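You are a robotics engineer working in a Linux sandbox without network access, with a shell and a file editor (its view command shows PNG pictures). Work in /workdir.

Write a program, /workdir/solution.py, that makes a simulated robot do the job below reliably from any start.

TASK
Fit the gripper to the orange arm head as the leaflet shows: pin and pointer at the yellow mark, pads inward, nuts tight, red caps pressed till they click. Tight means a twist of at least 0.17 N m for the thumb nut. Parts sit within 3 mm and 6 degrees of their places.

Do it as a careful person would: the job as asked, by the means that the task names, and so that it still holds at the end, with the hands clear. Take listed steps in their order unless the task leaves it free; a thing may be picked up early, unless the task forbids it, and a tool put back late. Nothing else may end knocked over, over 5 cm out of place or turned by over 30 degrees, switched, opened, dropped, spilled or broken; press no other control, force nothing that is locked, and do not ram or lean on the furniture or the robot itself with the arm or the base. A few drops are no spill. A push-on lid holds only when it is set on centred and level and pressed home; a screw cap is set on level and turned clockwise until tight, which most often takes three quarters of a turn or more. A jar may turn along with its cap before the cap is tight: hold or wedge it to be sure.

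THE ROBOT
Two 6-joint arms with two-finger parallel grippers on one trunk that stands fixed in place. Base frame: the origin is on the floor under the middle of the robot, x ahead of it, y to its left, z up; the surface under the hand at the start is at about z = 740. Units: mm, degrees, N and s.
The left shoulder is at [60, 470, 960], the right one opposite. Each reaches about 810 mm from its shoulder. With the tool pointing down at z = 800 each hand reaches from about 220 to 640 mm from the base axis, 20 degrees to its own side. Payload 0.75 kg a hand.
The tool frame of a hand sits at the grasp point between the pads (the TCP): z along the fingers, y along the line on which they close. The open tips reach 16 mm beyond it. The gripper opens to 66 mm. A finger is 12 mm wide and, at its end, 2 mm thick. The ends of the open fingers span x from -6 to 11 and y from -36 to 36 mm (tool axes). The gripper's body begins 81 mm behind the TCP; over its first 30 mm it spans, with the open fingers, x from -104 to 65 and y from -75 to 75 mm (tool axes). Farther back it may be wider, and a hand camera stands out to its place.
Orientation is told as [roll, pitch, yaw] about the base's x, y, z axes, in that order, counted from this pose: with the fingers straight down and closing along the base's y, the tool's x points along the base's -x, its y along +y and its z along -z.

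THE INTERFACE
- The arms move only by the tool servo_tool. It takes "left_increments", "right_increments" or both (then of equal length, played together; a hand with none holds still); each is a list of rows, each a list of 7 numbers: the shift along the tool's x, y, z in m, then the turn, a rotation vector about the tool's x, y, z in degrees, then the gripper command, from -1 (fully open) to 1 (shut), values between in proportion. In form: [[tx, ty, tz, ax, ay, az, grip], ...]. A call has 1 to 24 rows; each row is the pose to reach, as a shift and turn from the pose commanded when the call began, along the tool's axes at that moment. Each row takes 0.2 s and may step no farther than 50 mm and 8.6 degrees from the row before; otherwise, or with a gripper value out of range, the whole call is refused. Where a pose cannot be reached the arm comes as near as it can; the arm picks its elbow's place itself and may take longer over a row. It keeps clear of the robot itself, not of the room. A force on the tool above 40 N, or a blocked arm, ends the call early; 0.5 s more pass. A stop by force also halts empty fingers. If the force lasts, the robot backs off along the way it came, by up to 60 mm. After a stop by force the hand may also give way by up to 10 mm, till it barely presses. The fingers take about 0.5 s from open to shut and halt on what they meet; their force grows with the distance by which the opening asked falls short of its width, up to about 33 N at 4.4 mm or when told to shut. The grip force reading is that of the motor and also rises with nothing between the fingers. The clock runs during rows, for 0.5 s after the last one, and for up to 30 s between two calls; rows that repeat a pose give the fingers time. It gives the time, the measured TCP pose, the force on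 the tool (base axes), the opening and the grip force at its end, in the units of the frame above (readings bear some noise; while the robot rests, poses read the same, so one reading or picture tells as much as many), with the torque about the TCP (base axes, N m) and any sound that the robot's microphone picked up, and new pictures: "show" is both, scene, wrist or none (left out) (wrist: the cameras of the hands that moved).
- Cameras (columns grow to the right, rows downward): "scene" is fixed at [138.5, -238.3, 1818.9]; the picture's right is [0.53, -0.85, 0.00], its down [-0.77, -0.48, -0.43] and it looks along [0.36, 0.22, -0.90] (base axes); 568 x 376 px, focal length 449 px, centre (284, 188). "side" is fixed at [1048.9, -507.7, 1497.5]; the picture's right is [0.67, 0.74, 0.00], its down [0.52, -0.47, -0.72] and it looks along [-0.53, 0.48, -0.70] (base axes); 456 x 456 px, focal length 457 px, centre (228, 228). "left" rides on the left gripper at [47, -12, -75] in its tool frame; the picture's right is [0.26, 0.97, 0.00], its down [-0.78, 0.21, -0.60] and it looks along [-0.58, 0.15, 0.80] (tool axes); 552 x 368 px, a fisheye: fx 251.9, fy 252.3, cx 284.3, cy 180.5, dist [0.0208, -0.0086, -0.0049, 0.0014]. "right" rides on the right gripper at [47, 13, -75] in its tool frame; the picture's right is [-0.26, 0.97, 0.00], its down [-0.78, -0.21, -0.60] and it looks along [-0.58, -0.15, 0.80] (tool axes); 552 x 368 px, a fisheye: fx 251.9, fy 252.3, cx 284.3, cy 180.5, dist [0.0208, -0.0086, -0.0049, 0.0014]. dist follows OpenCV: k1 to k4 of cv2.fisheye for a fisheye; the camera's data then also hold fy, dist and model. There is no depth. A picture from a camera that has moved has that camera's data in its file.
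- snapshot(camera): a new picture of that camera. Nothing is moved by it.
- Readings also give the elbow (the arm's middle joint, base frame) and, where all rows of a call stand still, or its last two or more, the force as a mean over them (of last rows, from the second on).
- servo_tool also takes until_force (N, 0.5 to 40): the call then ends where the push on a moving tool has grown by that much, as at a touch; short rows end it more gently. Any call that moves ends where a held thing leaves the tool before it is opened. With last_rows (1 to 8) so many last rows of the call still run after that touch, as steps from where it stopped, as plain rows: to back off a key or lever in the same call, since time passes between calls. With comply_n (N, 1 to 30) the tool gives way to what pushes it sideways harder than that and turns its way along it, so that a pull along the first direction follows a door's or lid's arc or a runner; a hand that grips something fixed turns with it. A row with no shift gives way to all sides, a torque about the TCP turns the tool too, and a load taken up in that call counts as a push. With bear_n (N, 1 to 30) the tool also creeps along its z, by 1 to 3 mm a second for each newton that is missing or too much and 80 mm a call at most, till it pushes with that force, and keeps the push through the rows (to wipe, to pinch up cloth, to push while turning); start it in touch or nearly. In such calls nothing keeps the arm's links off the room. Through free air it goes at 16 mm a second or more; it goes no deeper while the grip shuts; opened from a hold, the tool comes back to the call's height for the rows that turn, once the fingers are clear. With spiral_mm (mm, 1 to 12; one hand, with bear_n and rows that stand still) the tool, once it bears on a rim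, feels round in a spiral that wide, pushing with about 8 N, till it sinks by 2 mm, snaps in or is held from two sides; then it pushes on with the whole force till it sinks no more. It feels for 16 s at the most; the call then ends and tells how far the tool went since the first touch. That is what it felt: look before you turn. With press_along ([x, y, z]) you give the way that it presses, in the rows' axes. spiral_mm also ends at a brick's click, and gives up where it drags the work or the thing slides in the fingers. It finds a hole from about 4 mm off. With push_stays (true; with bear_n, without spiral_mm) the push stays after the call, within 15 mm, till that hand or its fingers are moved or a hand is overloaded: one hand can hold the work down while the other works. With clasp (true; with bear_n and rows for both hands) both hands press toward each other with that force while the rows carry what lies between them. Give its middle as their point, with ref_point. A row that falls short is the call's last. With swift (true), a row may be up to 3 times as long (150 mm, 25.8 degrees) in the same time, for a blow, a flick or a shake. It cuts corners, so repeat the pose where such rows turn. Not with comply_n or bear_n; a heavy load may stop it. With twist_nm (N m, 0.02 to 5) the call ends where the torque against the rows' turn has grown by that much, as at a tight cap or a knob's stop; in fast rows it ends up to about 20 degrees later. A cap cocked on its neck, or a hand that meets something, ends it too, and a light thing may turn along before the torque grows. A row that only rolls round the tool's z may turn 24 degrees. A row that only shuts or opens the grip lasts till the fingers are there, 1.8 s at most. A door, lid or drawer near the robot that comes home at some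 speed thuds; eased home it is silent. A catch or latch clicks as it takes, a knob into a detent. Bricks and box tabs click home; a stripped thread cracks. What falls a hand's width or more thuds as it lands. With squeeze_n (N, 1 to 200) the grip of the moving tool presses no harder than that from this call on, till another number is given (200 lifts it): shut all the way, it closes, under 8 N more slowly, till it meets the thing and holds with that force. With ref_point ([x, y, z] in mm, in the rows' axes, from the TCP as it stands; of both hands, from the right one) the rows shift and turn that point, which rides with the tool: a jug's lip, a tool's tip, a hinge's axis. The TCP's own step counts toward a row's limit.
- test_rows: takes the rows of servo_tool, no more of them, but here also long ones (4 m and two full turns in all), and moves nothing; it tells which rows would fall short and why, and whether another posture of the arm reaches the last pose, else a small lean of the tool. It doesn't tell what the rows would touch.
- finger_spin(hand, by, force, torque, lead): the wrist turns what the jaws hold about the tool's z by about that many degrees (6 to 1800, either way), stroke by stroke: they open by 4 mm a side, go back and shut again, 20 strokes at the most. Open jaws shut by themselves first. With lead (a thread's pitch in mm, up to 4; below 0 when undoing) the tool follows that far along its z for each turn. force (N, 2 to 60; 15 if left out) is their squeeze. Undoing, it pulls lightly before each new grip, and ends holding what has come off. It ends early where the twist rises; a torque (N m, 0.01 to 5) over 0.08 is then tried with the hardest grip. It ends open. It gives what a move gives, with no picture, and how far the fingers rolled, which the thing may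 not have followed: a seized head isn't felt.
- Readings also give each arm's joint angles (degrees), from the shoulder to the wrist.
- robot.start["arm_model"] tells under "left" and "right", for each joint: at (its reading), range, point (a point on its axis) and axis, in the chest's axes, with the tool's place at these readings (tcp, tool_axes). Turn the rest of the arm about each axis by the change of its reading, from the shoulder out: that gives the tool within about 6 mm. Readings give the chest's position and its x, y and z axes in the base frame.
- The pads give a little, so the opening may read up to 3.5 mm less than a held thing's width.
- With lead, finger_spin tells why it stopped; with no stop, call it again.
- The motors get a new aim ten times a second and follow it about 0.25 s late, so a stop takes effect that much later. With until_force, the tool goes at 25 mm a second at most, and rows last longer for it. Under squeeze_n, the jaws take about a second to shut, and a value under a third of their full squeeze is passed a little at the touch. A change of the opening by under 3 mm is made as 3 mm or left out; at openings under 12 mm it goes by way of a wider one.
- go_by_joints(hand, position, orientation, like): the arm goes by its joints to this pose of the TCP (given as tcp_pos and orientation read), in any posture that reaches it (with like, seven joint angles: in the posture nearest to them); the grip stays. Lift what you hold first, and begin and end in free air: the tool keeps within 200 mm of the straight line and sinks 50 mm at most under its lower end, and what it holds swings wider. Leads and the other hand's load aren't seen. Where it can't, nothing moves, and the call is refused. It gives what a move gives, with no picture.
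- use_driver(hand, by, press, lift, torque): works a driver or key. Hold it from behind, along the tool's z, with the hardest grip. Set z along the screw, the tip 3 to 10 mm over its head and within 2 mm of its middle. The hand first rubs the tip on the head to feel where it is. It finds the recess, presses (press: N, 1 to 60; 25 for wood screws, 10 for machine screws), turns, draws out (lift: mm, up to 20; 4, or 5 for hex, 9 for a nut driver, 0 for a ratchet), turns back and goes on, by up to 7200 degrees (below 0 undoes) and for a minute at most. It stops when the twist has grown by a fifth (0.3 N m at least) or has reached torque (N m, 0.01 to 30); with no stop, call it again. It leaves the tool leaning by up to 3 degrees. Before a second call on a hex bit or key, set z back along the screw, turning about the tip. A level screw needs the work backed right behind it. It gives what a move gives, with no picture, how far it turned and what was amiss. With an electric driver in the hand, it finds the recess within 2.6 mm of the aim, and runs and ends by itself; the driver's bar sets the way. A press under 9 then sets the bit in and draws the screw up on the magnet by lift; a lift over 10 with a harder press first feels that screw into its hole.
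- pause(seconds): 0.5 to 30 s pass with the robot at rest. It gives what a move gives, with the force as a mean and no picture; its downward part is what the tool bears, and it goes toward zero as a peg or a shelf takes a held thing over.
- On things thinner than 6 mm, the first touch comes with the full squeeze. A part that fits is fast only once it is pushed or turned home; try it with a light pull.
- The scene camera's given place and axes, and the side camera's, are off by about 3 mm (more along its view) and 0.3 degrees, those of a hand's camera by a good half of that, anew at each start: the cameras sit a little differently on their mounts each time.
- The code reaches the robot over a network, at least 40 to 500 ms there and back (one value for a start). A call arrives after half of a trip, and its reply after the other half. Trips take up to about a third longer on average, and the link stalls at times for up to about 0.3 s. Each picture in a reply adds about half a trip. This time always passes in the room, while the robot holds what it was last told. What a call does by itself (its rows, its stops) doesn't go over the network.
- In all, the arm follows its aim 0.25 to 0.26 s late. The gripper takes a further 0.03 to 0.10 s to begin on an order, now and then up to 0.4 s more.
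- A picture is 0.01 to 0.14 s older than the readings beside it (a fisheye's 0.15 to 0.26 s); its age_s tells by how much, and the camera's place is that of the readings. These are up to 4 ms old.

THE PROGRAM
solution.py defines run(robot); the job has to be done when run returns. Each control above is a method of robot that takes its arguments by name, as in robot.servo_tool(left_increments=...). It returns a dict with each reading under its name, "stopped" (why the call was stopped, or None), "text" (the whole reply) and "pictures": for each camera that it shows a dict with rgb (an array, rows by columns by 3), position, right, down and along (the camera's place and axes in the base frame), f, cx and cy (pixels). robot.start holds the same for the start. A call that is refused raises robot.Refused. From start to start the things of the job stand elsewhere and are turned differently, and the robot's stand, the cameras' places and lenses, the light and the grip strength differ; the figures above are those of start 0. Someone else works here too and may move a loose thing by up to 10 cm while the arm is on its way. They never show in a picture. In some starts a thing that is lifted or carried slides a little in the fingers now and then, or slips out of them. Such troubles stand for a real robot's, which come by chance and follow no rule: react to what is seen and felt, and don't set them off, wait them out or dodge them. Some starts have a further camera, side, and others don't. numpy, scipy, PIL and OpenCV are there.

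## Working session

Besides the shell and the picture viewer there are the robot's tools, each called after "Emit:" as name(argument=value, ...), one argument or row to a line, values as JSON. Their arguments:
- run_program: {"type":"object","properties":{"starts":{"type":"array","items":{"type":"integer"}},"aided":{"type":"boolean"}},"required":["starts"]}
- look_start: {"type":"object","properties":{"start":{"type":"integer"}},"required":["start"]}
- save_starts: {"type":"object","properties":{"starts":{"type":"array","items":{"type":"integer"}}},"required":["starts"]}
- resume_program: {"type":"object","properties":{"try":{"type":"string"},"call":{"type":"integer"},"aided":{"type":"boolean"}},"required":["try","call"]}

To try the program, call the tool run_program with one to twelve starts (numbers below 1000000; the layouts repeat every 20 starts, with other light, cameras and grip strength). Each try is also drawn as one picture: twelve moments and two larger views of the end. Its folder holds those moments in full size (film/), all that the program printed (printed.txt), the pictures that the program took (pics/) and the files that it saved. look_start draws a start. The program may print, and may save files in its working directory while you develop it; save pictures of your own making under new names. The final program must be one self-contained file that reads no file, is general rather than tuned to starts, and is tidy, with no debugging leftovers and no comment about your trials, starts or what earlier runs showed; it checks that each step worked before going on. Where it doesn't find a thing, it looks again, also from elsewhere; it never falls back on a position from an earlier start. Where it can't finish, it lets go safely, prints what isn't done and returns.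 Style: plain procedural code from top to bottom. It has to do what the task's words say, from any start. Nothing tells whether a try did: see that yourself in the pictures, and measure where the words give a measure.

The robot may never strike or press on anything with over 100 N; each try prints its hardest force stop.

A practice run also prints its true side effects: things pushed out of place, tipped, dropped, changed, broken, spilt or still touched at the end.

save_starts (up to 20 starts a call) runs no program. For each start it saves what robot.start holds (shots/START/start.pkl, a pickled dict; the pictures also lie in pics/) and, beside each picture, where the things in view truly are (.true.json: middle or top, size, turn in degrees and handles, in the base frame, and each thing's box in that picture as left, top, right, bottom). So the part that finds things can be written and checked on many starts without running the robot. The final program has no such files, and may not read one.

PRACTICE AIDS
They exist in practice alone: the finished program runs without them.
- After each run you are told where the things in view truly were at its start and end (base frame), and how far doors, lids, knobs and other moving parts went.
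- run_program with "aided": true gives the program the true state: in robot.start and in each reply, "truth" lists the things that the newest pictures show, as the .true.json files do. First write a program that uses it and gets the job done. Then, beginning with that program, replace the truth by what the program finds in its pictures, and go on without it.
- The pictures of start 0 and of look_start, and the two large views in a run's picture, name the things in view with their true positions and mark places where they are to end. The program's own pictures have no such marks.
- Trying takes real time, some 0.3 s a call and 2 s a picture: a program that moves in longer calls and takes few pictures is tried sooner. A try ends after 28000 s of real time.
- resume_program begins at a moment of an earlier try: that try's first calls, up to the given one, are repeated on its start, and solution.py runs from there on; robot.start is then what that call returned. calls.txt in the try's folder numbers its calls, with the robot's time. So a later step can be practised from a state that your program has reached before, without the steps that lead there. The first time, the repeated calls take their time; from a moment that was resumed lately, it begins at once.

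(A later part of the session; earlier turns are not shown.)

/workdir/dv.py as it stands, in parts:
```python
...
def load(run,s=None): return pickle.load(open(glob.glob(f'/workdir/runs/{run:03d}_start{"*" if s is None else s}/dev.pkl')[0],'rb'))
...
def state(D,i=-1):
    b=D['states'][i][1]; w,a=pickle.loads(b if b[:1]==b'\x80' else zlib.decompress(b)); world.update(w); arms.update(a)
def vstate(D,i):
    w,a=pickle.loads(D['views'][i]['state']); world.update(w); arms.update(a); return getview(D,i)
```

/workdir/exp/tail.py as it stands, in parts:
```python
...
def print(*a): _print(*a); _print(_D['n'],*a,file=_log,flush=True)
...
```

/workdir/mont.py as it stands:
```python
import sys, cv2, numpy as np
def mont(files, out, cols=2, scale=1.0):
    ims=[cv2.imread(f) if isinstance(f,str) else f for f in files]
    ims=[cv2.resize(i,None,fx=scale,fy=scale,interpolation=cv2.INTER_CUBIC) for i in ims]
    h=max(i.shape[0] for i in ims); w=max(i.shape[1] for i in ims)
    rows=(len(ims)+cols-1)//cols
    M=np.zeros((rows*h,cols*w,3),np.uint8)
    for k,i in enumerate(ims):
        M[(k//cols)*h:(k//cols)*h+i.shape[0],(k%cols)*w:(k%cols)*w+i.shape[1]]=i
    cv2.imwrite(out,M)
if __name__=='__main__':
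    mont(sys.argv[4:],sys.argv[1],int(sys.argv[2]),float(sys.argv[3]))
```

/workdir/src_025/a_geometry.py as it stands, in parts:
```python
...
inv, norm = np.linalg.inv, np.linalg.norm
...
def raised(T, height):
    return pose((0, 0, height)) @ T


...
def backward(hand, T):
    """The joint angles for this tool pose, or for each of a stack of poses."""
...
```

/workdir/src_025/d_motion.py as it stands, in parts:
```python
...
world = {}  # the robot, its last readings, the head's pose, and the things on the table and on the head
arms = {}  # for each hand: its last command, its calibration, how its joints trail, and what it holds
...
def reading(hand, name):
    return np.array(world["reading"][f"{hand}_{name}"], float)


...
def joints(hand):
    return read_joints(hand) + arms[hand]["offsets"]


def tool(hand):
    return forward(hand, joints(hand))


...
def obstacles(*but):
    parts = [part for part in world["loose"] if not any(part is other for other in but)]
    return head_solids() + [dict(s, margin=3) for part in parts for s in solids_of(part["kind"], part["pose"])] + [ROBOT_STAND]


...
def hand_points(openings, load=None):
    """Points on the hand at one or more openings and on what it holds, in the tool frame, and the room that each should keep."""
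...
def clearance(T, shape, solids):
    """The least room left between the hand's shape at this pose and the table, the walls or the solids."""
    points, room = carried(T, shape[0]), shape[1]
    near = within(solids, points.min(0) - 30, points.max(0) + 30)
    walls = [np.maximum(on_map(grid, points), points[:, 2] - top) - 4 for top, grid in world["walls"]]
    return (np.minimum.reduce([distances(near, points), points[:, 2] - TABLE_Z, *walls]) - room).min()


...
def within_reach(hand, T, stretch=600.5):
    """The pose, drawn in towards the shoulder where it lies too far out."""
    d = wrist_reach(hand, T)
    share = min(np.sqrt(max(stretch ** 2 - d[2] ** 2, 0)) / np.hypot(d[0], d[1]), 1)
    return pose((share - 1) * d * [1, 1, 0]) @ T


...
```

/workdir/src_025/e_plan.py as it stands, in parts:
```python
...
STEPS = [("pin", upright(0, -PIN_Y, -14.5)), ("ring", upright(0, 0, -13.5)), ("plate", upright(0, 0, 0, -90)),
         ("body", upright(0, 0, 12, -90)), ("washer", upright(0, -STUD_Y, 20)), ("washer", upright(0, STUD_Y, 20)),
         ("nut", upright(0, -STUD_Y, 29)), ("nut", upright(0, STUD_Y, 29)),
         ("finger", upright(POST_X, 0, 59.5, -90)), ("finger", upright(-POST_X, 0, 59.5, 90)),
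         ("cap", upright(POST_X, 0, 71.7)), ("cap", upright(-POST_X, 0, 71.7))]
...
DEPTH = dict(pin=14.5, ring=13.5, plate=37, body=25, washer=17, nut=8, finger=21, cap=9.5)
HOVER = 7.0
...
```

```bash
cd /workdir && cat exp/tail.py exp/full.py dv.py k1.py; ls; ls runs | tail -30
```

```text
# ======== development wrapper ========
import pickle as _pk, time as _tm, traceback as _tb, base64 as _b64, zlib as _zl
np.set_printoptions(precision=2,suppress=True,linewidth=200)
_D=dict(calls=[],fits=[],views=[],states=[],n=0,ev=[]); _T={}; _log=open('log.txt','w'); _print=print
def print(*a): _print(*a); _print(_D['n'],*a,file=_log,flush=True)
def _say(*a): _print(' %d'%_D['n'],*a,file=_log,flush=True)
_NAME={'centring ring':'ring','index pin':'pin','adaptor plate':'plate','gripper body':'body','thick washer':'washer','gripper finger':'finger','thumb nut':'nut','lock cap':'cap'}
_ask=ask
def ask(control,**k):
    r=_ask(control,**k); _D['n']+=1
    _D['calls'].append((control,k,{a:b for a,b in r.items() if a!='pictures'}))
    if 'out of reach' in r.get('text',''): _say('  [short]',r['text'][r['text'].index('out of reach')+45:].split('\n')[0][:130])
    if r.get('stopped'): _say('  [st]',r['stopped'][:110])
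    if r.get('heard'): _say('  [heard]',r['heard'])
    return r
_look=look
def look(c):
    v=_look(c); v['id']=len(_D['views']); _D['views'].append(dict({k:x for k,x in v.items() if k not in('maps','smooth')},cam=c,call=_D['n'],green=np.median(world['greens'].get(c,[np.array([117.,150,122])]),0),truth=_D['calls'][-1][2].get('truth'),state=_pack())); return v
def _pack(): return _pk.dumps(({k:v for k,v in world.items() if k not in('robot','reading','walls','table','sightings','greens')},arms))
def _state():
    w={k:v for k,v in world.items() if k not in('robot','reading')}; _D['states'].append((_D['n'],_zl.compress(_pk.dumps((w,arms)))))
def _restore(robot,blob):
    w,a=_pk.loads(_zl.decompress(_b64.b64decode(blob))); world.update(w,robot=robot,reading=robot.start,clicked=False); arms.update(a); _D['n']=_N0; _D['calls'].append(('start',{},{k:x for k,x in robot.start.items() if k!='pictures'}))
def _truth(kind=None):
    for c in _D['calls'][::-1]:
        if c[2].get('truth'): return [(_NAME[t['name']],t['centre'],t['yaw'],t['tilt'],t['foot_top_z'][0]) for t in c[2]['truth'] if t['name'] in _NAME and kind in (None,_NAME[t['name']])]
    return []
def _tr(kind,T):
    ts=_truth(kind)
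    if not ts: return ''
    t=min(ts,key=lambda t:norm(np.array(t[1])-T[:3,3])); return 'TRUE %s y%d t%d'%(' '.join('%d'%x for x in t[1]),t[2],t[3])
def _guard(f,robot):
    try: f(robot)
    except Exception: print(_tb.format_exc()[-1200:])
    _pk.dump(_D,open('dev.pkl','wb')); print('calls',_D['n'],'views',len(_D['views']),'cpu %.0f'%_tm.process_time(),'time',world['reading']['time'],'settle',np.mean(_D.get('settles',[0]),0))
def _f(x):
    if isinstance(x,np.ndarray) and x.shape==(4,4): return '<%.1f %.1f %.1f y%.1f t%.1f>'%(*x[:3,3],yaw_of(x),tilt_of(x))
    if isinstance(x,(tuple,list)): return ' '.join(map(_f,x))
    if isinstance(x,np.ndarray): return str(np.round(x,1))
    return '%.2f'%x if isinstance(x,float) else str(x)[:40]
def _trace(name,fmt):
    f=globals()[name]
    def g(*a,**k):
        r=f(*a,**k); t=fmt(r,*a)
        if t is not None: _say(name,t)
        return r
    globals()[name]=g
_fe=fit_edges
def fit_edges(*a,**k):
    r=_fe(*a,**k); _T.setdefault('f',[]).append(r[0]); return r
_trace('choose',lambda r,*a:'==== %s %s %s lean%d cost%.1f %s t%.0f'%(a[0],_f(r[0]['pose']),r[1]['hand'],r[1]['grasp']['lean'],r[1]['cost'],'RELAY'+_f(r[1]['end']@inv(r[1]['grasp']['tool'])) if r[1]['ground'] else '',world['reading']['time']))
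_ml=measure_load
def measure_load(h,v):
    a=arms[h]['load']['pose']; _T['f']=[]; r=_ml(h,v); L=arms[h]['load']; T=v['tool']@L['pose']
    _say('load v%d f%.2f (tight %.2f wide %.2f)'%(v['id'],r,_T['f'][0],max(_T['f'][1:])),_f(twist(inv(TIP)@L['pose']@inv(a)@TIP)),'w%.1f'%reading(h,'grip_width'),'t%.1f'%tilt_of(T),_tr(L['kind'],T)); return r
_trace('measure_head',lambda r,v,seat,*a:'f%.2f '%_T['f'][-1]+_f(difference(r@seat,world['head']@seat)))
_lw=lower
_trace('lower',lambda r,h,p,z,*a:'%.1f %s -> %.1f xy%s'%(z,a,r,_f((inv(p)@tool(h)@arms[h]['load']['pose'])[:2,3])))
_mc=match_colours
def match_colours(*a,**k):
    r=_mc(*a,**k); _T.setdefault('c',[]).append(r[0]); _T['c']=_T['c'][-20:]; return r
_lo=locate
def locate(v,k,near,heights=(0,)):
    r=_lo(v,k,near,heights); n=len(heights); _say('locate v%d %.2f '%(v['id'],r[0])+_f(twist(inv(near)@r[1])[:3]),'e',np.round(_T['f'][-n:][:4],2),'c',np.round(_T['c'][-n:][:4],2),_tr(k,r[2]@r[1])); return r
_trace('enter',lambda r,h,p:str(r)+' '+_tr(arms[h]['load']['kind'],p))
_trace('start_thread',lambda r,h,p:str(r))
_trace('turn',lambda r,h,p,a,*b:'%d Mz%.2f w%.1f %s'%(a,r,reading(h,'grip_width'),_tr('nut',p)))
_trace('longest_stroke',lambda r,h,p:'%s %d lean %d'%(h,8*len(r[0])-8,r[1]))
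_trace('sight_head',lambda r,h,v:'%s %s f%.2f'%(h,r,_T['f'][-1])+_f(world['head']))
_trace('tell_rest',lambda r,vs,k,*a:_f(r)+_tr(k,r[1]) if len(vs)>1 else None)
_trace('find_head',lambda r,*a:_f(r))
_trace('note_parts',lambda r,v:'v%d '%v['id']+' '.join('%s%.2f(%d,%d%s)'%(p['kind'][:2],p['sure'],*p['pose'][:2,3],'' if p['pose'][2,2]>.9 and p['ground']=='table' else ' t%d %s'%(tilt_of(p['pose']),p['ground'])) for p in world['loose'] if p.get('fresh')))
_mp=measure_part
def measure_part(v,k,T,o,g='table'):
    r=_mp(v,k,T,o,g)
    if _sys._getframe(1).f_code.co_name in('take','set_down'): _say('part v%d %.2f'%(v['id'],r[0]),_f(difference(r[1],T)),_tr(k,T))
    return r
import sys as _sys
def _txt(r): return ' | '.join(l for l in r['text'].split('\n') if not l.startswith(('left_','right_','time','chest','left joints','right joints','stopped')))[:300].replace('tool went since the first touch','')
def _q(h,i):
    w=world['reading']; world['reading']=[c[2] for c in _D['calls'] if 'left_tcp_pos' in c[2]][i]; q=read_joints(h); world['reading']=w; return q
_se=settle
def settle(h,g,*a,**k):
    n=_D['n']; r=_se(h,g,*a,**k); _D.setdefault('settles',[]).append((_D['n']-n,r)); return r
_fp=fit_part
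def fit_part(kind,seat): _state(); _fp(kind,seat)
_run=run
def run(robot): _guard(_run,robot)
exec(open('/workdir/lib.py').read())
import zlib,pickle,glob,sys,time
from mont import mont
np.set_printoptions(precision=2,suppress=True,linewidth=200)
NAME={'centring ring':'ring','index pin':'pin','adaptor plate':'plate','gripper body':'body','thick washer':'washer','gripper finger':'finger','thumb nut':'nut','lock cap':'cap'}
def tpose(t):
    k=NAME[t['name']]; return k,upright(*t['centre'][:2],t['foot_top_z'][0],t['yaw'])@pose({'body':(-6,0,0),'finger':(0,8,0)}.get(k,(0,0,0)))
def load(run,s=None): return pickle.load(open(glob.glob(f'/workdir/runs/{run:03d}_start{"*" if s is None else s}/dev.pkl')[0],'rb'))
def getview(D,i):
    v=D['views'][i]; w=make_view(v['lens'],v['pose'],v['green']); w.update({k:x for k,x in v.items()}); return w
def draw(v,model,T,others=(),im=None,s=1,col=(255,0,255),o=(0,0),sp=3):
    eye=carried(inv(T),v['pose'][:3,3]); P,_=edge_points(model,eye,sp*norm(eye)/v['lens']['f']); R=P-eye
    ok=(cast(model,eye,R)[0]>1-.5/norm(R,axis=1))&shown(v,carried(T,P),others); uv=pixels_of(v,carried(T,P[ok]))
    if im is not None:
        for u in (uv-o+.5)*s-.5: cv2.circle(im,tuple((u*16).astype(int)),14 if s<2 else 18,col,-1,cv2.LINE_AA,4)
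    return uv
def overlay(v,items,size=440,pad=20,txt=''):
    uv=np.concatenate([draw(v,*it) for it in items]); H,W=v['smooth'].shape[:2]
    if len(uv)==0 or pad>300: lo,hi=np.zeros(2,int),np.array([W,H])
    else: lo=np.maximum(uv.min(0)-pad,0).astype(int); hi=np.minimum(uv.max(0)+pad,(W,H)).astype(int)
    s=size/(hi-lo).max(); im=cv2.resize(np.clip(v['lens']['rgb'][lo[1]:hi[1],lo[0]:hi[0]]*(np.array([117,150,122])/v['green']),0,255).astype(np.uint8)[...,::-1],None,fx=s,fy=s,interpolation=cv2.INTER_CUBIC)
    for it,c in zip(items,[(255,0,255),(255,255,0),(0,255,255)]*9): draw(v,*it[:2],it[2] if len(it)>2 else (),im,s,c,lo)
    if v['jaws']: im=im[::-1,::-1].copy()
    cv2.putText(im,txt,(3,14),0,.5,(0,0,0),3); cv2.putText(im,txt,(3,14),0,.5,(255,255,255),1); return im
def state(D,i=-1):
    b=D['states'][i][1]; w,a=pickle.loads(b if b[:1]==b'\x80' else zlib.decompress(b)); world.update(w); arms.update(a)
def vstate(D,i):
    w,a=pickle.loads(D['views'][i]['state']); world.update(w); arms.update(a); return getview(D,i)
from dv import *
D=load(int(sys.argv[1]),sys.argv[2]); state(D); hand=sys.argv[3]; a,b=int(sys.argv[4]),int(sys.argv[5])
n0=D['n']-len(D['calls'])
for i,(c,k,r) in enumerate(D['calls']):
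    n=n0+i+1
    if a<=n<=b:
        if 'left_tcp_pos' not in r: print(n,c); continue
        world['reading']=r; T=tool(hand)@TIP; rows=k.get(hand+'_increments',[])
        print(n,c[:5],len(rows),'t%.1f'%r['time'],T[:3,3].round(1),'q',joints(hand).round(1),'F',reading(hand,'ft_force').round(0),'M',reading(hand,'torque').round(2),'w',r[hand+'_grip_width'],{x:y for x,y in k.items() if 'incre' not in x and x!='press_along'} if c=='servo_tool' else '',(r['stopped'] or '')[:40], 'SHORT' if 'out of reach' in r['text'] else '')
print(np.round(D.get('settles',[]),1).tolist())
__pycache__
an1.py
b.sh
c1.py
c2.py
c3.py
c4.py
c5.py
dev.py
drops.pkl
dv.py
e1.py
e1.txt
e2.py
e3.py
e4.py
e5.py
e6.py
e7.py
e8.py
exp
g1.py
g10.py
g2.py
g3.py
g4.py
g5.py
g6.py
g7.py
g8.py
g9.py
geo.py
head.pkl
headposes.pkl
heads.pkl
inhand.pkl
j1.py
j2.py
j3.py
j4.py
k1.py
k2.py
k3.py
l1.py
lib.py
m1.py
m1a.txt
m1b.txt
m2.py
m3.py
mk.py
mk2.py
mont.py
o1.py
p1.py
p2.py
p3.py
p4.py
p5.py
pics
plot.py
q1.py
q2.py
q3.py
q4.py
q5.py
r1.py
runs
s1.py
s2.py
s3.py
s4.py
shots
solution.py
src
src_022
src_025
start0
sub.py
v1.py
v2.py
v3.py
v4.py
v5.py
v6.py
view
x1.py
x2.py
x3.py
x4.py
x5.py
x6.py
x7.py
022_start88
022_start89
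022_start90
022_start93
022_start98
023_start100
023_start101
023_start102
023_start103
023_start104
023_start105
023_start106
023_start107
023_start108
023_start109
023_start111
023_start114
024_start81
025_start123
025_start125
025_start127
025_start131
025_start132
025_start133
025_start134
025_start135
025_start136
025_start137
025_start138
025_start139
```

```bash
cd /workdir && for s in 131 132 133 135 137 138 139; do echo "=== $s"; cat runs/025_start$s/printed.txt | head -40; done
```

```text
=== 131
Trying again: the cap is not down in its seat
Trying again: the cap does not go into its seat
Trying again: the cap is not where it was seen
Trying again: the cap is not where it was seen
Trying again: the left hand has no clear way
Trying again: the cap is not down in its seat
Not done: cap, cap (the cap is not where it was seen)
calls 855 views 136 cpu 139 time 1730.1 settle [0.63 0.91]
=== 132
Trying again: the right hand has no clear way
Trying again: the right hand has no clear way
Trying again: the right hand has no clear way
Trying again: the right hand has no clear way
Trying again: the right hand has no clear way
Trying again: the right hand has no clear way
Not done: finger, cap, cap (the right hand has no clear way)
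The right hand is not at its rest (the right hand has no clear way)
calls 583 views 76 cpu 93 time 1042.5 settle [0.88 1.15]
=== 133
Trying again: the left hand has no clear way
Trying again: the cap does not go into its seat
Trying again: the cap is not where it was seen
Trying again: the cap is not where it was seen
Trying again: the cap is not down in its seat
Trying again: the cap is not where it was seen
Trying again: the fingers did not get down to the cap
Not done: cap, cap (the fingers did not get down to the cap)
calls 944 views 128 cpu 151 time 1614.0 settle [0.88 1.15]
=== 135
Trying again: the fingers did not get down to the body
Trying again: the fingers did not get down to the body
Trying again: the cap is not where it was seen
Trying again: the cap is not where it was seen
Trying again: the cap is not where it was seen
Trying again: the cap is not where it was seen
Trying again: something is in the way of the cap
Trying again: the cap is not where it was seen
Not done: cap, cap (the cap is not where it was seen)
calls 778 views 117 cpu 208 time 1594.6 settle [1.12 1.39]
=== 137
Trying again: the fingers did not get down to the body
Trying again: the cap is not where it was seen
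Trying again: the cap is not where it was seen
Trying again: the cap is not where it was seen
Trying again: the cap is not where it was seen
Trying again: something is in the way of the cap
Trying again: the cap does not go into its seat
Not done: cap, cap (the cap is not where it was seen)
calls 893 views 129 cpu 204 time 1791.8 settle [1.13 1.2 ]
=== 138
Trying again: the right arm was stopped: stopped in row 3 (right hand): the force on the tool passed its limit at 40 N (the readings are from after the stop); the commanded pose is now the measured one
Trying again: the right arm was stopped: stopped in row 5 (right hand): the force on the tool passed its limit at 40 N (the readings are from after the stop); the commanded pose is now the measured one
Trying again: the right arm was stopped: stopped in row 5 (right hand): the force on the tool passed its limit at 40 N (the readings are from after the stop); the commanded pose is now the measured one
Trying again: the right arm was stopped: stopped in row 6 (right hand): the force on the tool passed its limit at 40 N (the readings are from after the stop); the commanded pose is now the measured one
Trying again: the right arm was stopped: stopped in row 6 (right hand): the force on the tool passed its limit at 40 N (the readings are from after the stop); the commanded pose is now the measured one
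Trying again: the right arm was stopped: stopped in row 5 (right hand): the force on the tool passed its limit at 40 N (the readings are from after the stop); the commanded pose is now the measured one
Not done: body, washer, washer, nut, nut, finger, finger, cap, cap (the right arm was stopped: stopped in row 6 (right hand): the force on the tool passed its limit at 40 N (the readings are from after the stop); the commanded pose is now the measured one)
The right hand is not at its rest (the right arm was stopped: stopped in row 5 (right hand): the force on the tool passed its limit at 40 N (the readings are from after the stop); the commanded pose is now the measured one)
calls 254 views 51 cpu 77 time 434.3 settle [1.6  1.05]
=== 139
Trying again: the left arm was stopped: stopped in row 3 (left hand): the force on the tool passed its limit at 40 N (the readings are from after the stop); the commanded pose is now the measured one
Trying again: the left arm was stopped: stopped in row 6 (left hand): the arm was blocked; the commanded pose is now the measured one
Trying again: the left arm was stopped: stopped in row 6 (left hand): the arm was blocked; the commanded pose is now the measured one
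Trying again: the left arm was stopped: stopped in row 6 (left hand): the arm was blocked; the commanded pose is now the measured one
Trying again: the left arm was stopped: stopped in row 6 (left hand): the arm was blocked; the commanded pose is now the measured one
Trying again: the left arm was stopped: stopped in row 7 (left hand): the arm was blocked; the commanded pose is now the measured one
Not done: body, washer, washer, nut, nut, finger, finger, cap, cap (the left arm was stopped: stopped in row 6 (left hand): the arm was blocked; the commanded pose is now the measured one)
The left hand is not at its rest (the left arm was stopped: stopped in row 5 (left hand): the arm was blocked; the commanded pose is now the measured one)
calls 204 views 42 cpu 67 time 418.9 settle [1.64 1.26]
```

```bash
cd /workdir && tail -30 runs/025_start132/log.txt | cut -c1-220; echo; grep -n "====\|Trying\|\[st\]" runs/025_start137/log.txt | cut -c1-200
```

```text
 537 turn 32 Mz0.24 w22.8 TRUE 490 130 881 y-119 t0
 541 measure_head f0.78 [ 0.2 -0.1  0.5  0.1 -0.   0.2]
 541 locate v67 0.90 [ 0.  -0.1 -0.3] e [0.9  0.95 0.92] c [0.77 0.77 0.77] TRUE 490 130 881 y-119 t0
 544 note_parts v68 fi0.75(358,141)
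 544 choose ==== finger <358.6 141.0 739.7 y158.9 t0.0> left lean24 cost5.7  t973
 547 part v69 0.85 [ 0.6 -0.5 -0.3  0.   0.   0.2] TRUE 369 148 767 y158 t0
 554 load v70 f0.75 (tight 0.75 wide 0.76) [-1.4  1.1 -0.   0.   0.   0. ] w23.0 t0.3 TRUE 369 147 797 y158 t0
 558 load v71 f0.70 (tight 0.70 wide 0.69) [ 0.1 -0.2  0.4 -0.  -0.   0. ] w23.0 t0.7 TRUE 525 71 953 y-90 t1
 558 measure_head f0.91 [-0.2 -0.1 -0.1 -0.  -0.2  0.2]
 559 lower 24.0 () -> 26.1 xy[0.7 1.3]
 560 lower 24.0 () -> 25.7 xy[-0.6  0.3]
 561 lower 19.0 (2.5,) -> 12.6 xy[-1.7 -1.3]
 561 enter True TRUE 524 72 940 y-90 t1
 562 lower 3.6 (2,) -> 0.8 xy[-0.5  0. ]
 563 lower 0.8 (0,) -> 0.9 xy[0.1 0.4]
 566 measure_head f0.90 [-0.8 -0.5  0.6 -0.  -0.2  0.1]
 566 locate v72 0.82 [-0.1 -0.   0.3] e [0.82 0.81 0.48 0.59] c [1.   0.99 0.81 0.63] TRUE 525 70 927 y-90 t0
 571 note_parts v73 fi0.78(442,-354)
 571 choose ==== finger <442.8 -354.3 739.8 y165.8 t0.0> right lean48 cost8.0  t1023
 575 part v74 0.87 [-0.7 -0.3 -1.3  0.  -0.   0.3] TRUE 449 -345 767 y165 t0
 583 load v75 f0.84 (tight 0.84 wide 0.85) [-0.1  0.7  0.7  0.1 -0.1 -0. ] w11.9 t0.3 TRUE 448 -345 796 y166 t0
583 Trying again: the right hand has no clear way
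583 Trying again: the right hand has no clear way
583 Trying again: the right hand has no clear way
583 Trying again: the right hand has no clear way
583 Trying again: the right hand has no clear way
583 Trying again: the right hand has no clear way
583 Not done: finger, cap, cap (the right hand has no clear way)
583 The right hand is not at its rest (the right hand has no clear way)
583 calls 583 views 76 cpu 93 time 1042.5 settle [0.88 1.15]

22: 68 choose ==== pin <429.1 402.2 740.0 y-0.0 t0.0> left lean30 cost5.5  t148
38: 99 choose ==== ring <316.2 187.4 739.9 y0.0 t0.0> left lean18 cost4.9  t206
52: 132 choose ==== plate <511.8 264.3 740.2 y-123.4 t0.0> left lean30 cost5.8  t261
71: 166 choose ==== body <716.5 281.2 739.7 y147.1 t0.0> left lean-24 cost17.1 RELAY<450.0 403.0 740.0 y0.0 t0.0> t320
73:176 Trying again: the fingers did not get down to the body
75: 180 choose ==== body <716.5 281.0 739.9 y147.0 t0.0> left lean24 cost17.2 RELAY<551.5 357.4 740.0 y-150.0 t0.0> t349
83: 206 choose ==== body <553.3 356.2 740.1 y-150.1 t0.0> left lean30 cost7.9  t394
100: 242 choose ==== washer <308.4 82.6 739.8 y0.0 t0.0> right lean18 cost4.4  t465
113: 270 choose ==== washer <390.0 201.5 739.9 y0.0 t0.0> left lean12 cost4.4  t514
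126: 296 choose ==== nut <332.2 -75.5 740.1 y-0.0 t0.0> right lean18 cost4.7  t562
182: 421 choose ==== nut <330.1 -123.7 739.8 y0.0 t0.0> left lean24 cost4.8  t832
243: 552 choose ==== finger <356.6 -219.3 740.1 y-57.5 t0.0> right lean48 cost8.8  t1114
257: 577 choose ==== finger <371.3 -375.5 740.1 y-91.2 t0.0> right lean42 cost7.0  t1162
271: 606 choose ==== cap <503.4 -219.0 740.1 y-0.0 t0.0> right lean12 cost22.7 RELAY<440.5 -22.7 840.2 y74.8 t0.0> t1226
278: 626 choose ==== cap <439.5 -23.6 840.0 y74.8 t0.0> left lean72 cost20.2  t1264
280:633 Trying again: the cap is not where it was seen
281: 633 choose ==== cap <439.5 -23.6 840.0 y14.8 t0.0> left lean78 cost19.6  t1288
283:638 Trying again: the cap is not where it was seen
284: 638 choose ==== cap <439.5 -23.6 840.0 y14.8 t0.0> right lean72 cost21.0  t1304
286:644 Trying again: the cap is not where it was seen
287: 644 choose ==== cap <439.5 -23.6 840.0 y14.8 t0.0> left lean84 cost21.1  t1330
289:653 Trying again: the cap is not where it was seen
291: 658 choose ==== cap <495.8 -300.5 740.1 y-0.0 t0.0> right lean12 cost22.8 RELAY<440.5 -22.7 840.2 y74.8 t0.0> t1384
298:677 Trying again: something is in the way of the cap
304: 690 choose ==== cap <329.3 2.6 739.9 y0.0 t0.0> left lean12 cost23.3 RELAY<440.8 65.3 840.2 y-75.2 t0.0> t1453
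311: 713 choose ==== cap <441.0 65.7 839.9 y-75.2 t0.0> left lean66 cost23.8  t1494
326: 744   [st] stopped in row 12 (left hand): the force on the tool passed its limit at 45 N (the readings are from after the
348: 767   [st] stopped in row 11 (left hand): the force on the tool passed its limit at 40 N (the readings are from after the
350: 768   [st] stopped in row 11 (left hand): the force on the tool passed its limit at 40 N (the readings are from after the
425:850 Trying again: the cap does not go into its seat
431: 863 choose ==== cap <474.1 201.1 739.9 y0.0 t0.0> left lean12 cost23.3 RELAY<440.8 65.3 840.2 y-75.2 t0.0> t1730
438: 886 choose ==== cap <440.2 66.0 840.0 y-75.2 t0.0> left lean90 cost24.7  t1771
```

```bash
cd /workdir && export OMP_NUM_THREADS=1 && cat > y1.py <<'E'
from dv import *
D=load(25,132); state(D); v=vstate(D,75)
world['reading']=[c[2] for c in D['calls'] if 'left_tcp_pos' in c[2]][-1]
hand='right'; L=arms[hand]['load']; print(joints(hand), tool(hand), L['lean'])
kind,seat=STEPS[len(world['fitted'])]
goal=raised(world['head']@seat@inv(L['pose']),DEPTH[kind]+HOVER+8); print(goal, backward(hand,goal))
shape=hand_points(reading(hand,'grip_width'),L); solids=obstacles(); start=tool(hand)
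print('clear',clearance(start,shape,solids),clearance(goal,shape,solids))
print([(p['kind'],p['pose'][:2,3].round()) for p in world['loose']], world['head'][:3,3])
for h in range(0,200,20):
    T=within_reach(hand,raised(start,h)); print(h,backward(hand,T),clearance(T,shape,solids))
E
python y1.py
```

```text
[  10.37   54.49   61.82   18.61  108.39 -157.42] [[   0.65   -0.24   -0.72  453.98]
 [  -0.16   -0.97    0.18 -336.39]
 [  -0.75    0.     -0.67  819.69]
 [   0.      0.      0.      1.  ]] 48
[[  0.    -1.    -0.   459.62]
 [ -0.67  -0.01   0.74  61.34]
 [ -0.74   0.    -0.67 988.38]
 [  0.     0.     0.     1.  ]] [ 43.71  44.96  46.6   39.5   58.09 -58.83]
clear 26.652521265506266 15.069999999999936
[('cap', array([606., -99.])), ('cap', array([ 478., -212.]))] [482.08  69.49 839.86]
0 [  10.37   54.49   61.82   18.61  108.39 -157.42] 26.652521265506266
20 [  10.37   52.42   61.77   18.85  110.39 -156.7 ] 46.652521265506266
40 [  10.37   50.52   61.4    19.14  112.55 -155.9 ] 55.45254851331738
60 [  10.37   48.79   60.7    19.5   114.84 -155.02] 67.26961666050724
80 [  10.37   47.24   59.66   19.92  117.28 -154.05] 67.26961666050724
100 [  10.37   45.88   58.26   20.44  119.86 -152.97] 67.26961666050724
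120 [  10.37   44.74   56.48   21.07  122.6  -151.76] 67.26961666050724
140 [  10.37   43.84   54.28   21.84  125.49 -150.39] 67.26961666050724
160 [  10.37   43.2    51.6    22.79  128.55 -148.82] 74.17371239514304
180 [  10.37   42.89   48.35   23.98  131.82 -146.96] 94.17371239514304
```

```bash
cd /workdir && for f in runs/022_start*/log.txt runs/025_start*/log.txt; do echo "$f: $(awk '/==== cap/{c=1} c' $f | grep -o '==== cap.*lean-\?[0-9]*\|enter [A-Za-z]*\|heard.*\|Trying.*\|\[st\]' | sed 's/==== cap <[^>]*> /|/; s/enter True/T/; s/enter False/f/; s/heard\] //; s/Trying again: /!/' | cut -c1-22 | tr '\n' ' ')"; done
```

```text
runs/022_start80/log.txt: |right lean31 |left lean79 [st] [st] !the fingers did not g |left lean79 T snap |right lean31 T snap 
runs/022_start81/log.txt: |right lean31 |left lean79 T snap |right lean31 T snap 
runs/022_start82/log.txt: |right lean31 |left lean79 T snap |right lean31 T snap 
runs/022_start83/log.txt: |right lean31 !the cap is not where  |right lean-24 |left lean65 f f T snap |right lean31 T snap 
runs/022_start84/log.txt: |right lean31 |right lean72 T snap pop |right lean31 T snap 
runs/022_start86/log.txt: |right lean31 |left lean79 [st] T snap |right lean38 T snap 
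runs/022_start87/log.txt: 
runs/022_start88/log.txt: |right lean31 |left lean72 [st] !the left arm was stop |left lean79 T snap |right lean31 T snap 
runs/022_start89/log.txt: |right lean31 |left lean79 T snap |right lean31 T snap 
runs/022_start90/log.txt: |right lean31 |left lean79 T snap |right lean31 T snap 
runs/022_start93/log.txt: 
runs/022_start98/log.txt: 
runs/025_start123/log.txt: |right lean18 |left lean66 f T snap |right lean30 T snap 
runs/025_start125/log.txt: |right lean18 |left lean60 T snap |right lean30 T snap 
runs/025_start127/log.txt: |right lean12 |right lean72 T snap |right lean18 T snap 
runs/025_start131/log.txt: |right lean30 |left lean66 T snap pop !the cap is not down i |left lean78 f f f f f f f f f f f f !the cap does not go i |left lean66 !the cap is not where  |left lean78 !the cap is not where  |right lean30 |left lean90 !the left hand has no  |left lean60 T snap pop !the cap is not down i |left lean90 
runs/025_start132/log.txt: 
runs/025_start133/log.txt: |right lean12 |right lean72 T [st] f f f f f f f f T [st] f f !the cap does not go i |right lean78 !the cap is not where  |right lean84 !the cap is not where  |right lean24 |right lean72 T snap pop !the cap is not down i |right lean90 !the cap is not where  |right lean90 !the fingers did not g |right lean78 
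runs/025_start134/log.txt: |right lean24 |left lean72 T snap |right lean36 T snap 
runs/025_start135/log.txt: |right lean12 |left lean72 !the cap is not where  |left lean78 !the cap is not where  |right lean72 !the cap is not where  |left lean66 !the cap is not where  |right lean12 !something is in the w |left lean12 |left lean90 !the cap is not where  |left lean84 
runs/025_start136/log.txt: |right lean18 |left lean66 !the cap is not where  |left lean60 T snap |right lean30 T snap 
runs/025_start137/log.txt: |right lean12 |left lean72 !the cap is not where  |left lean78 !the cap is not where  |right lean72 !the cap is not where  |left lean84 !the cap is not where  |right lean12 !something is in the w |left lean12 |left lean66 T [st] f T [st] [st] f f f f f f f f f !the cap does not go i |left lean12 |left lean90 
runs/025_start138/log.txt: 
runs/025_start139/log.txt: 
```

```bash
cd /workdir && grep -n "cap" src_022/*.py | cut -c1-210; sed -n '/^def take/,/^def /p' src_022/f_job.py
```

```text
src_022/b_shapes.py:78:    "cap": [rod(0, 0, 9, 0, 14.5, "red", "red", "bv"), rod(0, 0, 6, 14.5, 17, "red", "red", "t")],
src_022/b_shapes.py:80:ROUND = ("pin", "ring", "washer", "nut", "cap")
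src_022/c_vision.py:153:MAIN_COLOUR = dict(pin="dark", ring="yellow", plate="blue", body="grey", washer="grey", nut="yellow", finger="grey", cap="red")
src_022/e_plan.py:8:         ("cap", upright(POST_X, 0, 71.7)), ("cap", upright(-POST_X, 0, 71.7))]
src_022/e_plan.py:75:         "finger": [((0, -19.6, 33), (90, 270), 24), ((0, -21.6, 35), (0, 180), 12.7)], "cap": [((0, 0, 6), (0,), 18)]}
src_022/e_plan.py:77:FLAT_LEANS = (58, 65, 72, 79, 86)  # a cap behind its finger can only be reached from the side
src_022/e_plan.py:80:DEPTH = dict(pin=14.5, ring=13.5, plate=37, body=25, washer=17, nut=8, finger=21, cap=9.5)
src_022/e_plan.py:89:        for yaw, lean in itertools.product(yaws, LEANS + (FLAT_LEANS if kind == "cap" else ())):
src_022/e_plan.py:123:    if kind == "cap":
src_022/f_job.py:238:    """Press the held cap down, ever harder, then ease off. Tells whether it clicked."""
src_022/f_job.py:252:            if kind == "nut" or (press_home if kind == "cap" else slide_home)(hand, place):
def take(part, move):
    """Measure the part from just above, grip it and lift it."""
    hand, grasp, kind = move["hand"], move["grasp"], part["kind"]
    part["pose"], opening = move["start"] @ inv(grasp["tool"]), min(grasp["width"] + 16, 66)
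    grip(hand, max(opening, 32), 1)
    travel(hand, raised(move["start"], 26))
    settle(hand, raised(move["start"], 26), within=2, tries=2)
    if on_table(part):
        score, T = measure_part(look(hand), kind, part["pose"], obstacles(part))
    else:
        score, T, head = locate(look(hand), kind, inv(world["head"]) @ part["pose"])
        T = head @ T
    change = twist(inv(part["pose"]) @ T)
    if score < 0.55 or norm(change[:3]) > 14 or abs(change[5]) > 15:
        part["sure"] -= 0.3
        raise Trouble(f"the {kind} is not where it was seen")
    stand = T @ grasp["tool"]
    settle(hand, raised(stand, 22), within=1, tries=3)
    grip(hand, opening, 1)
    glide(hand, stand, 4, free=False)
    if (tool(hand) - stand)[2, 3] < 7:
        settle(hand, stand, within=1.1, tries=3)
    if (tool(hand) - stand)[2, 3] > 4:
        glide(hand, raised(stand, 30))
        raise Trouble(f"the fingers did not get down to the {kind}")
    grip(hand, 0, 4)
    held = inv(tool(hand)) @ T
    held[1, 3] = inv(grasp["tool"])[1, 3] + OFF_CENTRE
    arms[hand]["load"] = dict(grasp, kind=kind, pose=pose(held[:3, 3], twist(inv(grasp["tool"]))[3:]))
    if not holding(hand):
        let_go(hand)
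        raise Trouble(f"the fingers missed the {kind}")
    world["loose"] = [other for other in world["loose"] if other is not part]
    glide(hand, raised(stand, 30 if on_table(part) else DEPTH[kind] + 12), 6)
    measure_load(hand, look(hand))


def height_above(hand, place):
```

```bash
cd /workdir && awk '/==== cap/{c=1} c' runs/025_start131/log.txt | head -42 | cut -c1-190; echo; awk '/==== cap/{c=1} c' runs/025_start133/log.txt | head -50 | cut -c1-190
```

```text
 612 choose ==== cap <611.8 -116.2 739.8 y0.0 t0.0> right lean30 cost19.3 RELAY<443.1 72.2 840.0 y54.6 t0.0> t1280
 616 part v90 0.78 [ 0.1 -0.5 -0.3 -0.  -0.   0. ] TRUE 613 -110 748 y-9 t0
 624 load v91 f0.82 (tight 0.63 wide 0.82) [-1.9  0.6  3.4  0.1 -1.  -0.1] w16.6 t1.0 TRUE 614 -110 777 y-9 t0
 627 load v92 f0.79 (tight 0.79 wide 0.80) [ 0.1  0.  -0.2  0.   0.  -0. ] w16.6 t0.3 TRUE 437 78 873 y-4 t1
 630 lower 6.0 () -> 8.6 xy[0.4 0.7]
 631 lower -1.0 (1.5,) -> -0.6 xy[1.8 0.8]
 634 part v93 0.73 [ 0.2  1.3 -0.1 -0.  -0.   0. ] TRUE 441 77 848 y-4 t0
 634 choose ==== cap <443.4 73.5 839.9 y54.6 t0.0> left lean66 cost16.2  t1319
 639 part v94 0.57 [-1.2 -1.2  0.4  0.  -0.  -0. ] TRUE 441 77 848 y-4 t0
 646 load v95 f0.61 (tight 0.41 wide 0.61) [-1.6  1.2  0.8  0.   3.5  0.1] w16.8 t3.3 TRUE 441 77 877 y-4 t0
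 652 load v96 f0.91 (tight 0.71 wide 0.91) [-1.4  0.6  1.5 -0.  -8.   0.1] w16.8 t7.8 TRUE 532 120 938 y-150 t3
 652 measure_head f0.62 [-1.3 -1.2  0.3  0.2 -0.6  0.3]
 654 load v97 f0.73 (tight 0.73 wide 0.78) [ 0.1 -0.   0.  -0.   0.   0. ] w16.8 t1.9 TRUE 534 123 939 y-150 t4
 654 measure_head f0.66 [-1.1 -1.8  0.4  0.3 -0.7  0.1]
 656 lower 12.5 () -> 9.4 xy[-0.3 -1.1]
 657 lower 7.5 (2.5,) -> 8.0 xy[0.9 0.4]
 658 lower 6.5 (4,) -> 1.8 xy[0.9 0.2]
 658 enter True TRUE 532 121 922 y-150 t6
 659 lower 0.8 (6,) -> 0.9 xy[0.9 0.3]
 660 lower -0.1 (12,) -> 0.7 xy[0.4 0.4]
 661   [heard] snap
 661 lower -0.3 (16,) -> -0.8 xy[-0.4  0.3]
 662 lower -0.8 (0,) -> -1.4 xy[-0.2  0.6]
 663   [heard] pop
 665 measure_head f0.68 [-0.6 -1.  -0.6 -0.1 -0.2  0.3]
 665 locate v98 0.74 [ 0.1 -0.   2.2] e [0.74 0.74 0.41] c [0.93 0.93 0.48] TRUE 533 121 922 y-136 t0
665 Trying again: the cap is not down in its seat
 665 choose ==== cap <535.8 115.6 913.9 y-0.4 t0.0> left lean78 cost17.8  t1390
 668 measure_head f0.77 [-1.2 -0.9  0.3  0.2 -0.1  0.2]
 668 locate v99 0.58 [-1.2 -0.4 -0. ] e [0.86] c [0.37] TRUE 533 121 922 y-136 t0
 674 load v100 f0.79 (tight 0.53 wide 0.79) [ 2.2  0.  -3.8 -0.1 -7.9  0.5] w17.0 t7.7 TRUE 531 121 946 y-136 t0
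 676 load v101 f0.71 (tight 0.71 wide 0.71) [-0.4 -0.3  0.2 -0.  -0.   0.1] w17.0 t1.5 TRUE 534 118 938 y-136 t6
 676 measure_head f0.63 [-1.2 -0.6  0.5  0.1 -0.7  0.5]
 678 lower 12.5 () -> 12.9 xy[-0.2  0.3]
 679 lower 7.5 (2.5,) -> 7.6 xy[-0.5  0.5]
 680 lower 6.1 (4,) -> 7.5 xy[-0.1  0.9]
 680 enter False TRUE 532 115 928 y-136 t8
 681 lower 9.0 (0,) -> 7.5 xy[0.2 0.7]
 682 load v102 f0.63 (tight 0.63 wide 0.66) [ 0.   0.1 -0.1 -0.  -0.   0.1] w17.0 t1.2 TRUE 533 115 936 y-136 t8
 682 measure_head f0.63 [-1.1 -0.8  0.4  0.2 -0.7  0.5]
 683 lower 12.5 () -> 11.8 xy[-0.1  1.9]
 684 lower 11.3 () -> 9.7 xy[-0.   0.3]

 709 choose ==== cap <544.9 -255.3 739.9 y0.0 t0.0> right lean12 cost27.7 RELAY<487.3 -74.8 839.9 y74.5 t0.0> t1238
 713 part v91 0.80 [-0.3 -0.5 -0.3 -0.  -0.   0. ] TRUE 549 -253 748 y2 t0
 719 load v92 f0.73 (tight 0.73 wide 0.78) [-1.   1.2  0.4 -0.  -0.   0. ] w16.8 t0.0 TRUE 549 -253 777 y2 t0
 722 load v93 f0.78 (tight 0.78 wide 0.83) [-0.3 -0.2  0.4 -0.  -0.   0. ] w16.8 t0.2 TRUE 490 -74 871 y51 t0
 725 lower 6.0 () -> 8.8 xy[ 1.1 -1. ]
 726 lower -1.0 (1.5,) -> -1.0 xy[-0.3  0. ]
 729 part v94 0.79 [ 0.5 -0.9 -0.2  0.  -0.   0. ] TRUE 491 -75 848 y51 t0
 729 choose ==== cap <487.8 -75.7 839.7 y74.5 t0.0> right lean72 cost25.4  t1272
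 733 part v95 0.71 [ 1.2  1.  -1.3 -0.  -0.   0. ] TRUE 491 -75 848 y51 t0
 740 load v96 f0.72 (tight 0.46 wide 0.72) [-4.   0.8  1.2  0.1 -3.8 -0.3] w16.8 t3.6 TRUE 490 -75 877 y52 t0
 744 load v97 f0.78 (tight 0.78 wide 0.88) [ 0.4  0.2 -0.6  0.   0.  -0. ] w16.8 t0.3 TRUE 583 -32 937 y72 t3
 744 measure_head f0.69 [-0.4  1.1  0.   0.  -0.3 -0. ]
 745 lower 12.5 () -> 12.7 xy[-0.  -0.1]
 746 lower 7.5 (2.5,) -> 4.3 xy[ 0.5 -0.1]
 746 enter True TRUE 583 -31 924 y72 t3
 747 lower 3.3 (6,) -> 3.9 xy[ 0.5 -0.9]
 748 lower 2.9 (12,) -> 3.3 xy[ 0.1 -1.6]
 749 lower 2.3 (16,) -> 2.2 xy[-0.4 -2.1]
 750 lower 1.2 (21,) -> 1.5 xy[-0.8 -2.6]
 751   [st] stopped in row 12 (right hand): the force on the tool passed its limit at 44 N (the readings are from after th
 751 lower 0.5 (27,) -> 2.5 xy[-0.4 -1.1]
 752 lower 2.5 (0,) -> 3.2 xy[-0.2 -0.6]
 753 lower 13.3 (0,) -> 32.4 xy[ 0.8 -3.4]
 757 load v98 f0.95 (tight 0.74 wide 0.95) [-1.7 -0.   1.4  0.  -6.6 -0.1] w16.8 t6.9 TRUE 582 -32 931 y72 t3
 757 measure_head f0.71 [-0.3  0.9 -0.1  0.1 -0.4  0. ]
 760 load v99 f0.89 (tight 0.89 wide 0.93) [-0.1 -0.1  0.3  0.   0.  -0. ] w16.8 t1.3 TRUE 583 -34 939 y72 t4
 760 measure_head f0.64 [-0.3  1.2  0.   0.2 -0.3  0. ]
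 763 lower 12.5 () -> 11.8 xy[-1.   0.2]
 764 lower 11.3 () -> 10.8 xy[-0.8  0.2]
 765 lower 7.5 (2.5,) -> 10.5 xy[-0.1 -0.5]
 766 lower 9.0 (4,) -> 10.3 xy[ 0.5 -0.4]
 766 enter False TRUE 582 -33 929 y72 t3
 767 lower 6.2 (0,) -> 10.6 xy[0.9 1. ]
 771 load v100 f0.93 (tight 0.93 wide 0.93) [-0. -0. -0.  0.  0. -0.] w16.8 t0.4 TRUE 582 -34 937 y72 t4
 771 measure_head f0.62 [-0.2  1.3  1.9  0.2 -0.5  0. ]
 772 lower 12.5 () -> 12.2 xy[-0.9  0.3]
 773 lower 11.7 () -> 9.1 xy[-1.   0.7]
 774 lower 7.5 (2.5,) -> 8.4 xy[-0.4 -0.4]
 775 lower 6.9 (4,) -> 8.3 xy[ 0.5 -1. ]
 775 enter False TRUE 583 -32 929 y71 t3
 776 lower 8.2 (0,) -> 8.9 xy[0.6 0.5]
 778 load v101 f0.91 (tight 0.91 wide 0.92) [-0.1 -0.1  0.1  0.   0.  -0. ] w16.8 t0.9 TRUE 583 -34 936 y72 t4
 778 measure_head f0.65 [-1.   0.6  0.1 -0.1 -0.  -0.1]
 779 lower 12.5 () -> 10.4 xy[-0. -0.]
 780 lower 7.5 (2.5,) -> 10.1 xy[ 0.2 -0.4]
 781 lower 8.6 (4,) -> 10.0 xy[ 0.5 -0.6]
 781 enter False TRUE 583 -33 930 y71 t3
 782 lower 6.5 (0,) -> 6.6 xy[-0.  -0.3]
 783 load v102 f0.93 (tight 0.93 wide 0.93) [-0.  0.  0.  0.  0. -0.] w16.8 t1.7 TRUE 584 -33 935 y71 t3
 783 measure_head f0.67 [-0.2  0.8  0.6  0.1 -0.3  0.1]
```

```bash
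cd /workdir && cat p5.py; echo ----; cat x4.py; echo ----; cat mk2.py; echo ----; cat exp/t12.py; ls exp; cat sub.py
```

```text
from p3 import *
def job(s):
    setup(s); rng=np.random.default_rng(s); base=list(world['loose']); out=[]; t0=time.process_time()
    for i,(kind,seat) in enumerate(STEPS):
        if kind not in FALLEN or i in (9,): continue
        for rest in FALLEN[kind]:
            world['fitted']=STEPS[:i]; left=kinds_left(); world['loose']=[]
            for p in base:
                if missing(p['kind'])>(p['kind']==kind): world['loose'].append(p)
            so=obstacles()
            while True:
                xy=np.array([rng.uniform(300,600),rng.uniform(-330,330),740.]); P=xy[None]
                if distances(so,P)[0]>SIZES[kind]+3 and on_map(world['table'],P)[0]>20 and on_map(world['walls'][0][1],P)[0]>25: break
            part=dict(kind=kind,pose=spun(kind,resting(kind,rest,xy),rng.uniform(0,360)),ground='table',sure=1); world['loose'].append(part)
            out.append('%s%d t%d'%(kind[:2],i,round(tilt_of(rest)))+simulate(kind,seat,part)+(' @%d,%d d%d'%(*xy[:2],distances(so,P)[0])))
    return '%2d %.0fs '%(s,time.process_time()-t0)+'\n      '.join(out)
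if __name__=='__main__':
    with mp.Pool(2) as p:
        for l in p.imap(job,list(map(int,sys.argv[1:])) or range(20)): print(l,flush=True)
----
from dv import *
import os
rows=[]
for f in sorted(glob.glob('runs/02[125]_start*/dev.pkl')):
    D=pickle.load(open(f,'rb'))
    if not D['states']: continue
    state(D); C=[c for c in D['calls'] if 'left_tcp_pos' in c[2]]
    for a,b in zip(C,C[1:]):
        for hand in HANDS:
            r=b[1].get(hand+'_increments')
            if not r: continue
            world['reading']=a[2]; q0=joints(hand); T0=tool(hand); w0=reading(hand,'grip_width'); g0=reading(hand,'grip_force'); world['reading']=b[2]; q1=joints(hand); T1=tool(hand)
            dz=(T0[:3,:3]@np.array(r[-1][:3]))[2]*1000
            if dz>20 and len(r)<=8 and g0>20 and q0[1]>45:
                F=links(hand,q0); P=np.array([np.hypot(*(x[:3,3]-shoulder(hand))[:2]) for x in F])
                arm=(P[1]+P[2])/2+(P[2]+P[3])/2+1.2*(3*P[5]+P[6])/4
                rows.append((w0>30 and w0<45,P[6],arm,f[5:17],hand,w0,dz,(T1-T0)[2,3],q0[1],q0[1]-q1[1],reading(hand,'ft_force')[2],a[2]['time']))
for r in sorted(rows):
    if r[0] or r[1]>660: print('tcp %.0f arm %.0f %s %s w%.0f dz %.0f got %.0f q2 %.0f up %.1f Fz %.0f t%.0f'%r[1:])
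----
import sys,pickle,zlib,base64,glob
D=pickle.load(open(glob.glob(f'/workdir/runs/{int(sys.argv[1]):03d}_start{sys.argv[2]}/dev.pkl')[0],'rb'))
v=D['views'][int(sys.argv[3])]; w,a=pickle.loads(zlib.decompress(D['states'][0][1])); w2,a=pickle.loads(v['state']); w.update(w2); w.setdefault('fallen',set())
for p in w['loose']: p.setdefault('ground','table')
print('call',v['call'])
open('/workdir/exp/blob.py','w').write('_BLOB=%r; _N0=%d\n'%(base64.b64encode(zlib.compress(pickle.dumps((w,a)))).decode(),v['call']))
----

# ---- drop experiment
_junk=[]; _obs=obstacles
def obstacles(but=None): return _obs(but)+_junk
def _drop(hand,path,cut):
    load=arms[hand]['load']
    if cut>0:
        r=follow(hand,path[:cut])
    rest=(path[cut:cut+4]+[path[-1]]*4)[:4]
    poses=[forward(hand,q-arms[hand]['offsets']-trail(hand,q)[0]) for q in rest]
    arm=arms[hand]
    rows=[[*(twist(inv(arm['sent'])@T)*[1e-3,1e-3,1e-3,1,1,1]).tolist(),1 if i<1 else 1-min(load['width']+5,66)/33] for i,T in enumerate(poses)]
    r=ask('servo_tool',**{hand+'_increments':rows}); arm['sent']=read_pose(hand) if r['stopped'] else poses[-1]
    at=forward(hand,rest[1])@load['pose']; arm['load']=None; arm['opening']=min(load['width']+5,66)
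    return at
def _one(kind,seat,rng):
    part,move=choose(kind,seat); hand=move['hand']; take(part,move); load=arms[hand]['load']
    mode='A' if rng.random()<0.55 else 'B'
    if mode=='A':
        place=move['end']@inv(move['grasp']['tool'])
        path=route(hand,raised(place,20 if move['spot'] is not None else DEPTH[kind]+15)@inv(load['pose'])); cut=int(rng.integers(0,len(path)))
    else:
        shape=hand_points(load['width'],load); best=None
        for a in rng.permutation(12):
            T=pose((96*np.cos(a*.52),96*np.sin(a*.52),rng.uniform(0,25)))@tool(hand)
            if np.isfinite(strain(hand,T)) and on_map(world['table'],T[None,:3,3])[0]>70:
                p=straight(hand,tool(hand),T,24)
                if min(clearance(forward(hand,q),shape,obstacles()) for q in p)>8: best=p; break
        path=best or [joints(hand)]*3; cut=1
    at=_drop(hand,path,cut); grip(hand,66,3); ids=[look(hand)['id']]
    under=upright(*at[:2,3],TABLE_Z if distances(head_solids(),np.array([[*at[:2,3],TABLE_Z+30]]))[0]>0 else FLANGE_Z)
    glide(hand,within_reach(hand,raised(tool(hand),50)),20)
    for stand in vantages(hand,'pin',under,150,obstacles())[:2]: ids.append(look_from(hand,stand)['id'])
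    park(hand); ids.append(look('scene')['id'])
    ts=[t for c in _D['calls'][-9:] for t in c[2].get('truth') or [] if _NAME.get(t['name'])==kind]
    ts=[t for t in ts if not any(p['kind']==kind and norm(p['pose'][:2,3]-t['centre'][:2])<12 for p in world['loose']) and not any(norm(j['centre']-t['centre'][:2])<3 for j in _junk)]
    t=min(ts[::-1],key=lambda t:norm(np.array(t['centre'][:2])-at[:2,3]),default=None)
    if t:
        c=np.array(t['centre'],float)
        for stand in vantages(hand,'pin',upright(*c[:2],c[2]-12),75+0.7*extent(MODELS[kind])[1],obstacles())[:1]: ids.append(look_from(hand,stand)['id'])
        _junk.append(rod(c[0],c[1],max(t['size'][:2])/2+2,TABLE_Z,t['foot_top_z'][1]))
    _D.setdefault('drops',[]).append(dict(kind=kind,mode=mode,at=at,ids=ids,truth=t,hand=hand,lean=load['lean']))
    _say('DROP',kind,mode,'lean',load['lean'],_f(at),'->',t and (t['centre'],t['yaw'],t['tilt'],t['foot_top_z']))
def _exp(robot):
    begin(robot); survey(); _state(); world['tried']=[]; world['detours']=0
    rng=np.random.default_rng(int(abs(robot.start['right_tcp_pos'][0])*1000+abs(robot.start['left_tcp_pos'][2])*10))
    _np=globals()['note_parts']
    def note(view):
        _np(view); world['loose']=[p for p in world['loose'] if not any(norm(j['centre']-p['pose'][:2,3])<22 for j in _junk)]
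    globals()['note_parts']=note
    globals()['search']=lambda kind: None
    for i in [0,1,6,8,10,7,9,11,4,2,3]:
        kind,seat=STEPS[i]
        if not any(p['kind']==kind for p in world['loose']): continue
        try: free_hands(); _one(kind,seat,rng)
        except Exception as t: print('FAILED',kind,repr(t)[:150])
def run(robot): _guard(_exp,robot)
blob.py
e1.py
e2.py
e3.py
e4.py
full.py
lib0.py
t1.py
t10.py
t11.py
t12.py
t13.py
t2.py
t3.py
t4.py
t5.py
t6.py
t7.py
t8.py
t9.py
tail.py
def sub(p,pairs):
    p='/workdir/'+p; s=open(p).read()
    for a,b in pairs:
        assert s.count(a)==1,(p,a,s.count(a)); s=s.replace(a,b)
    open(p,'w').write(s)
def between(p,a,b,new):
    p='/workdir/'+p; s=open(p).read(); assert s.count(a)==1,(a,s.count(a)); i=s.index(a); j=s.index(b,i) if b else len(s)
    open(p,'w').write(s[:i]+new+s[j:])
```

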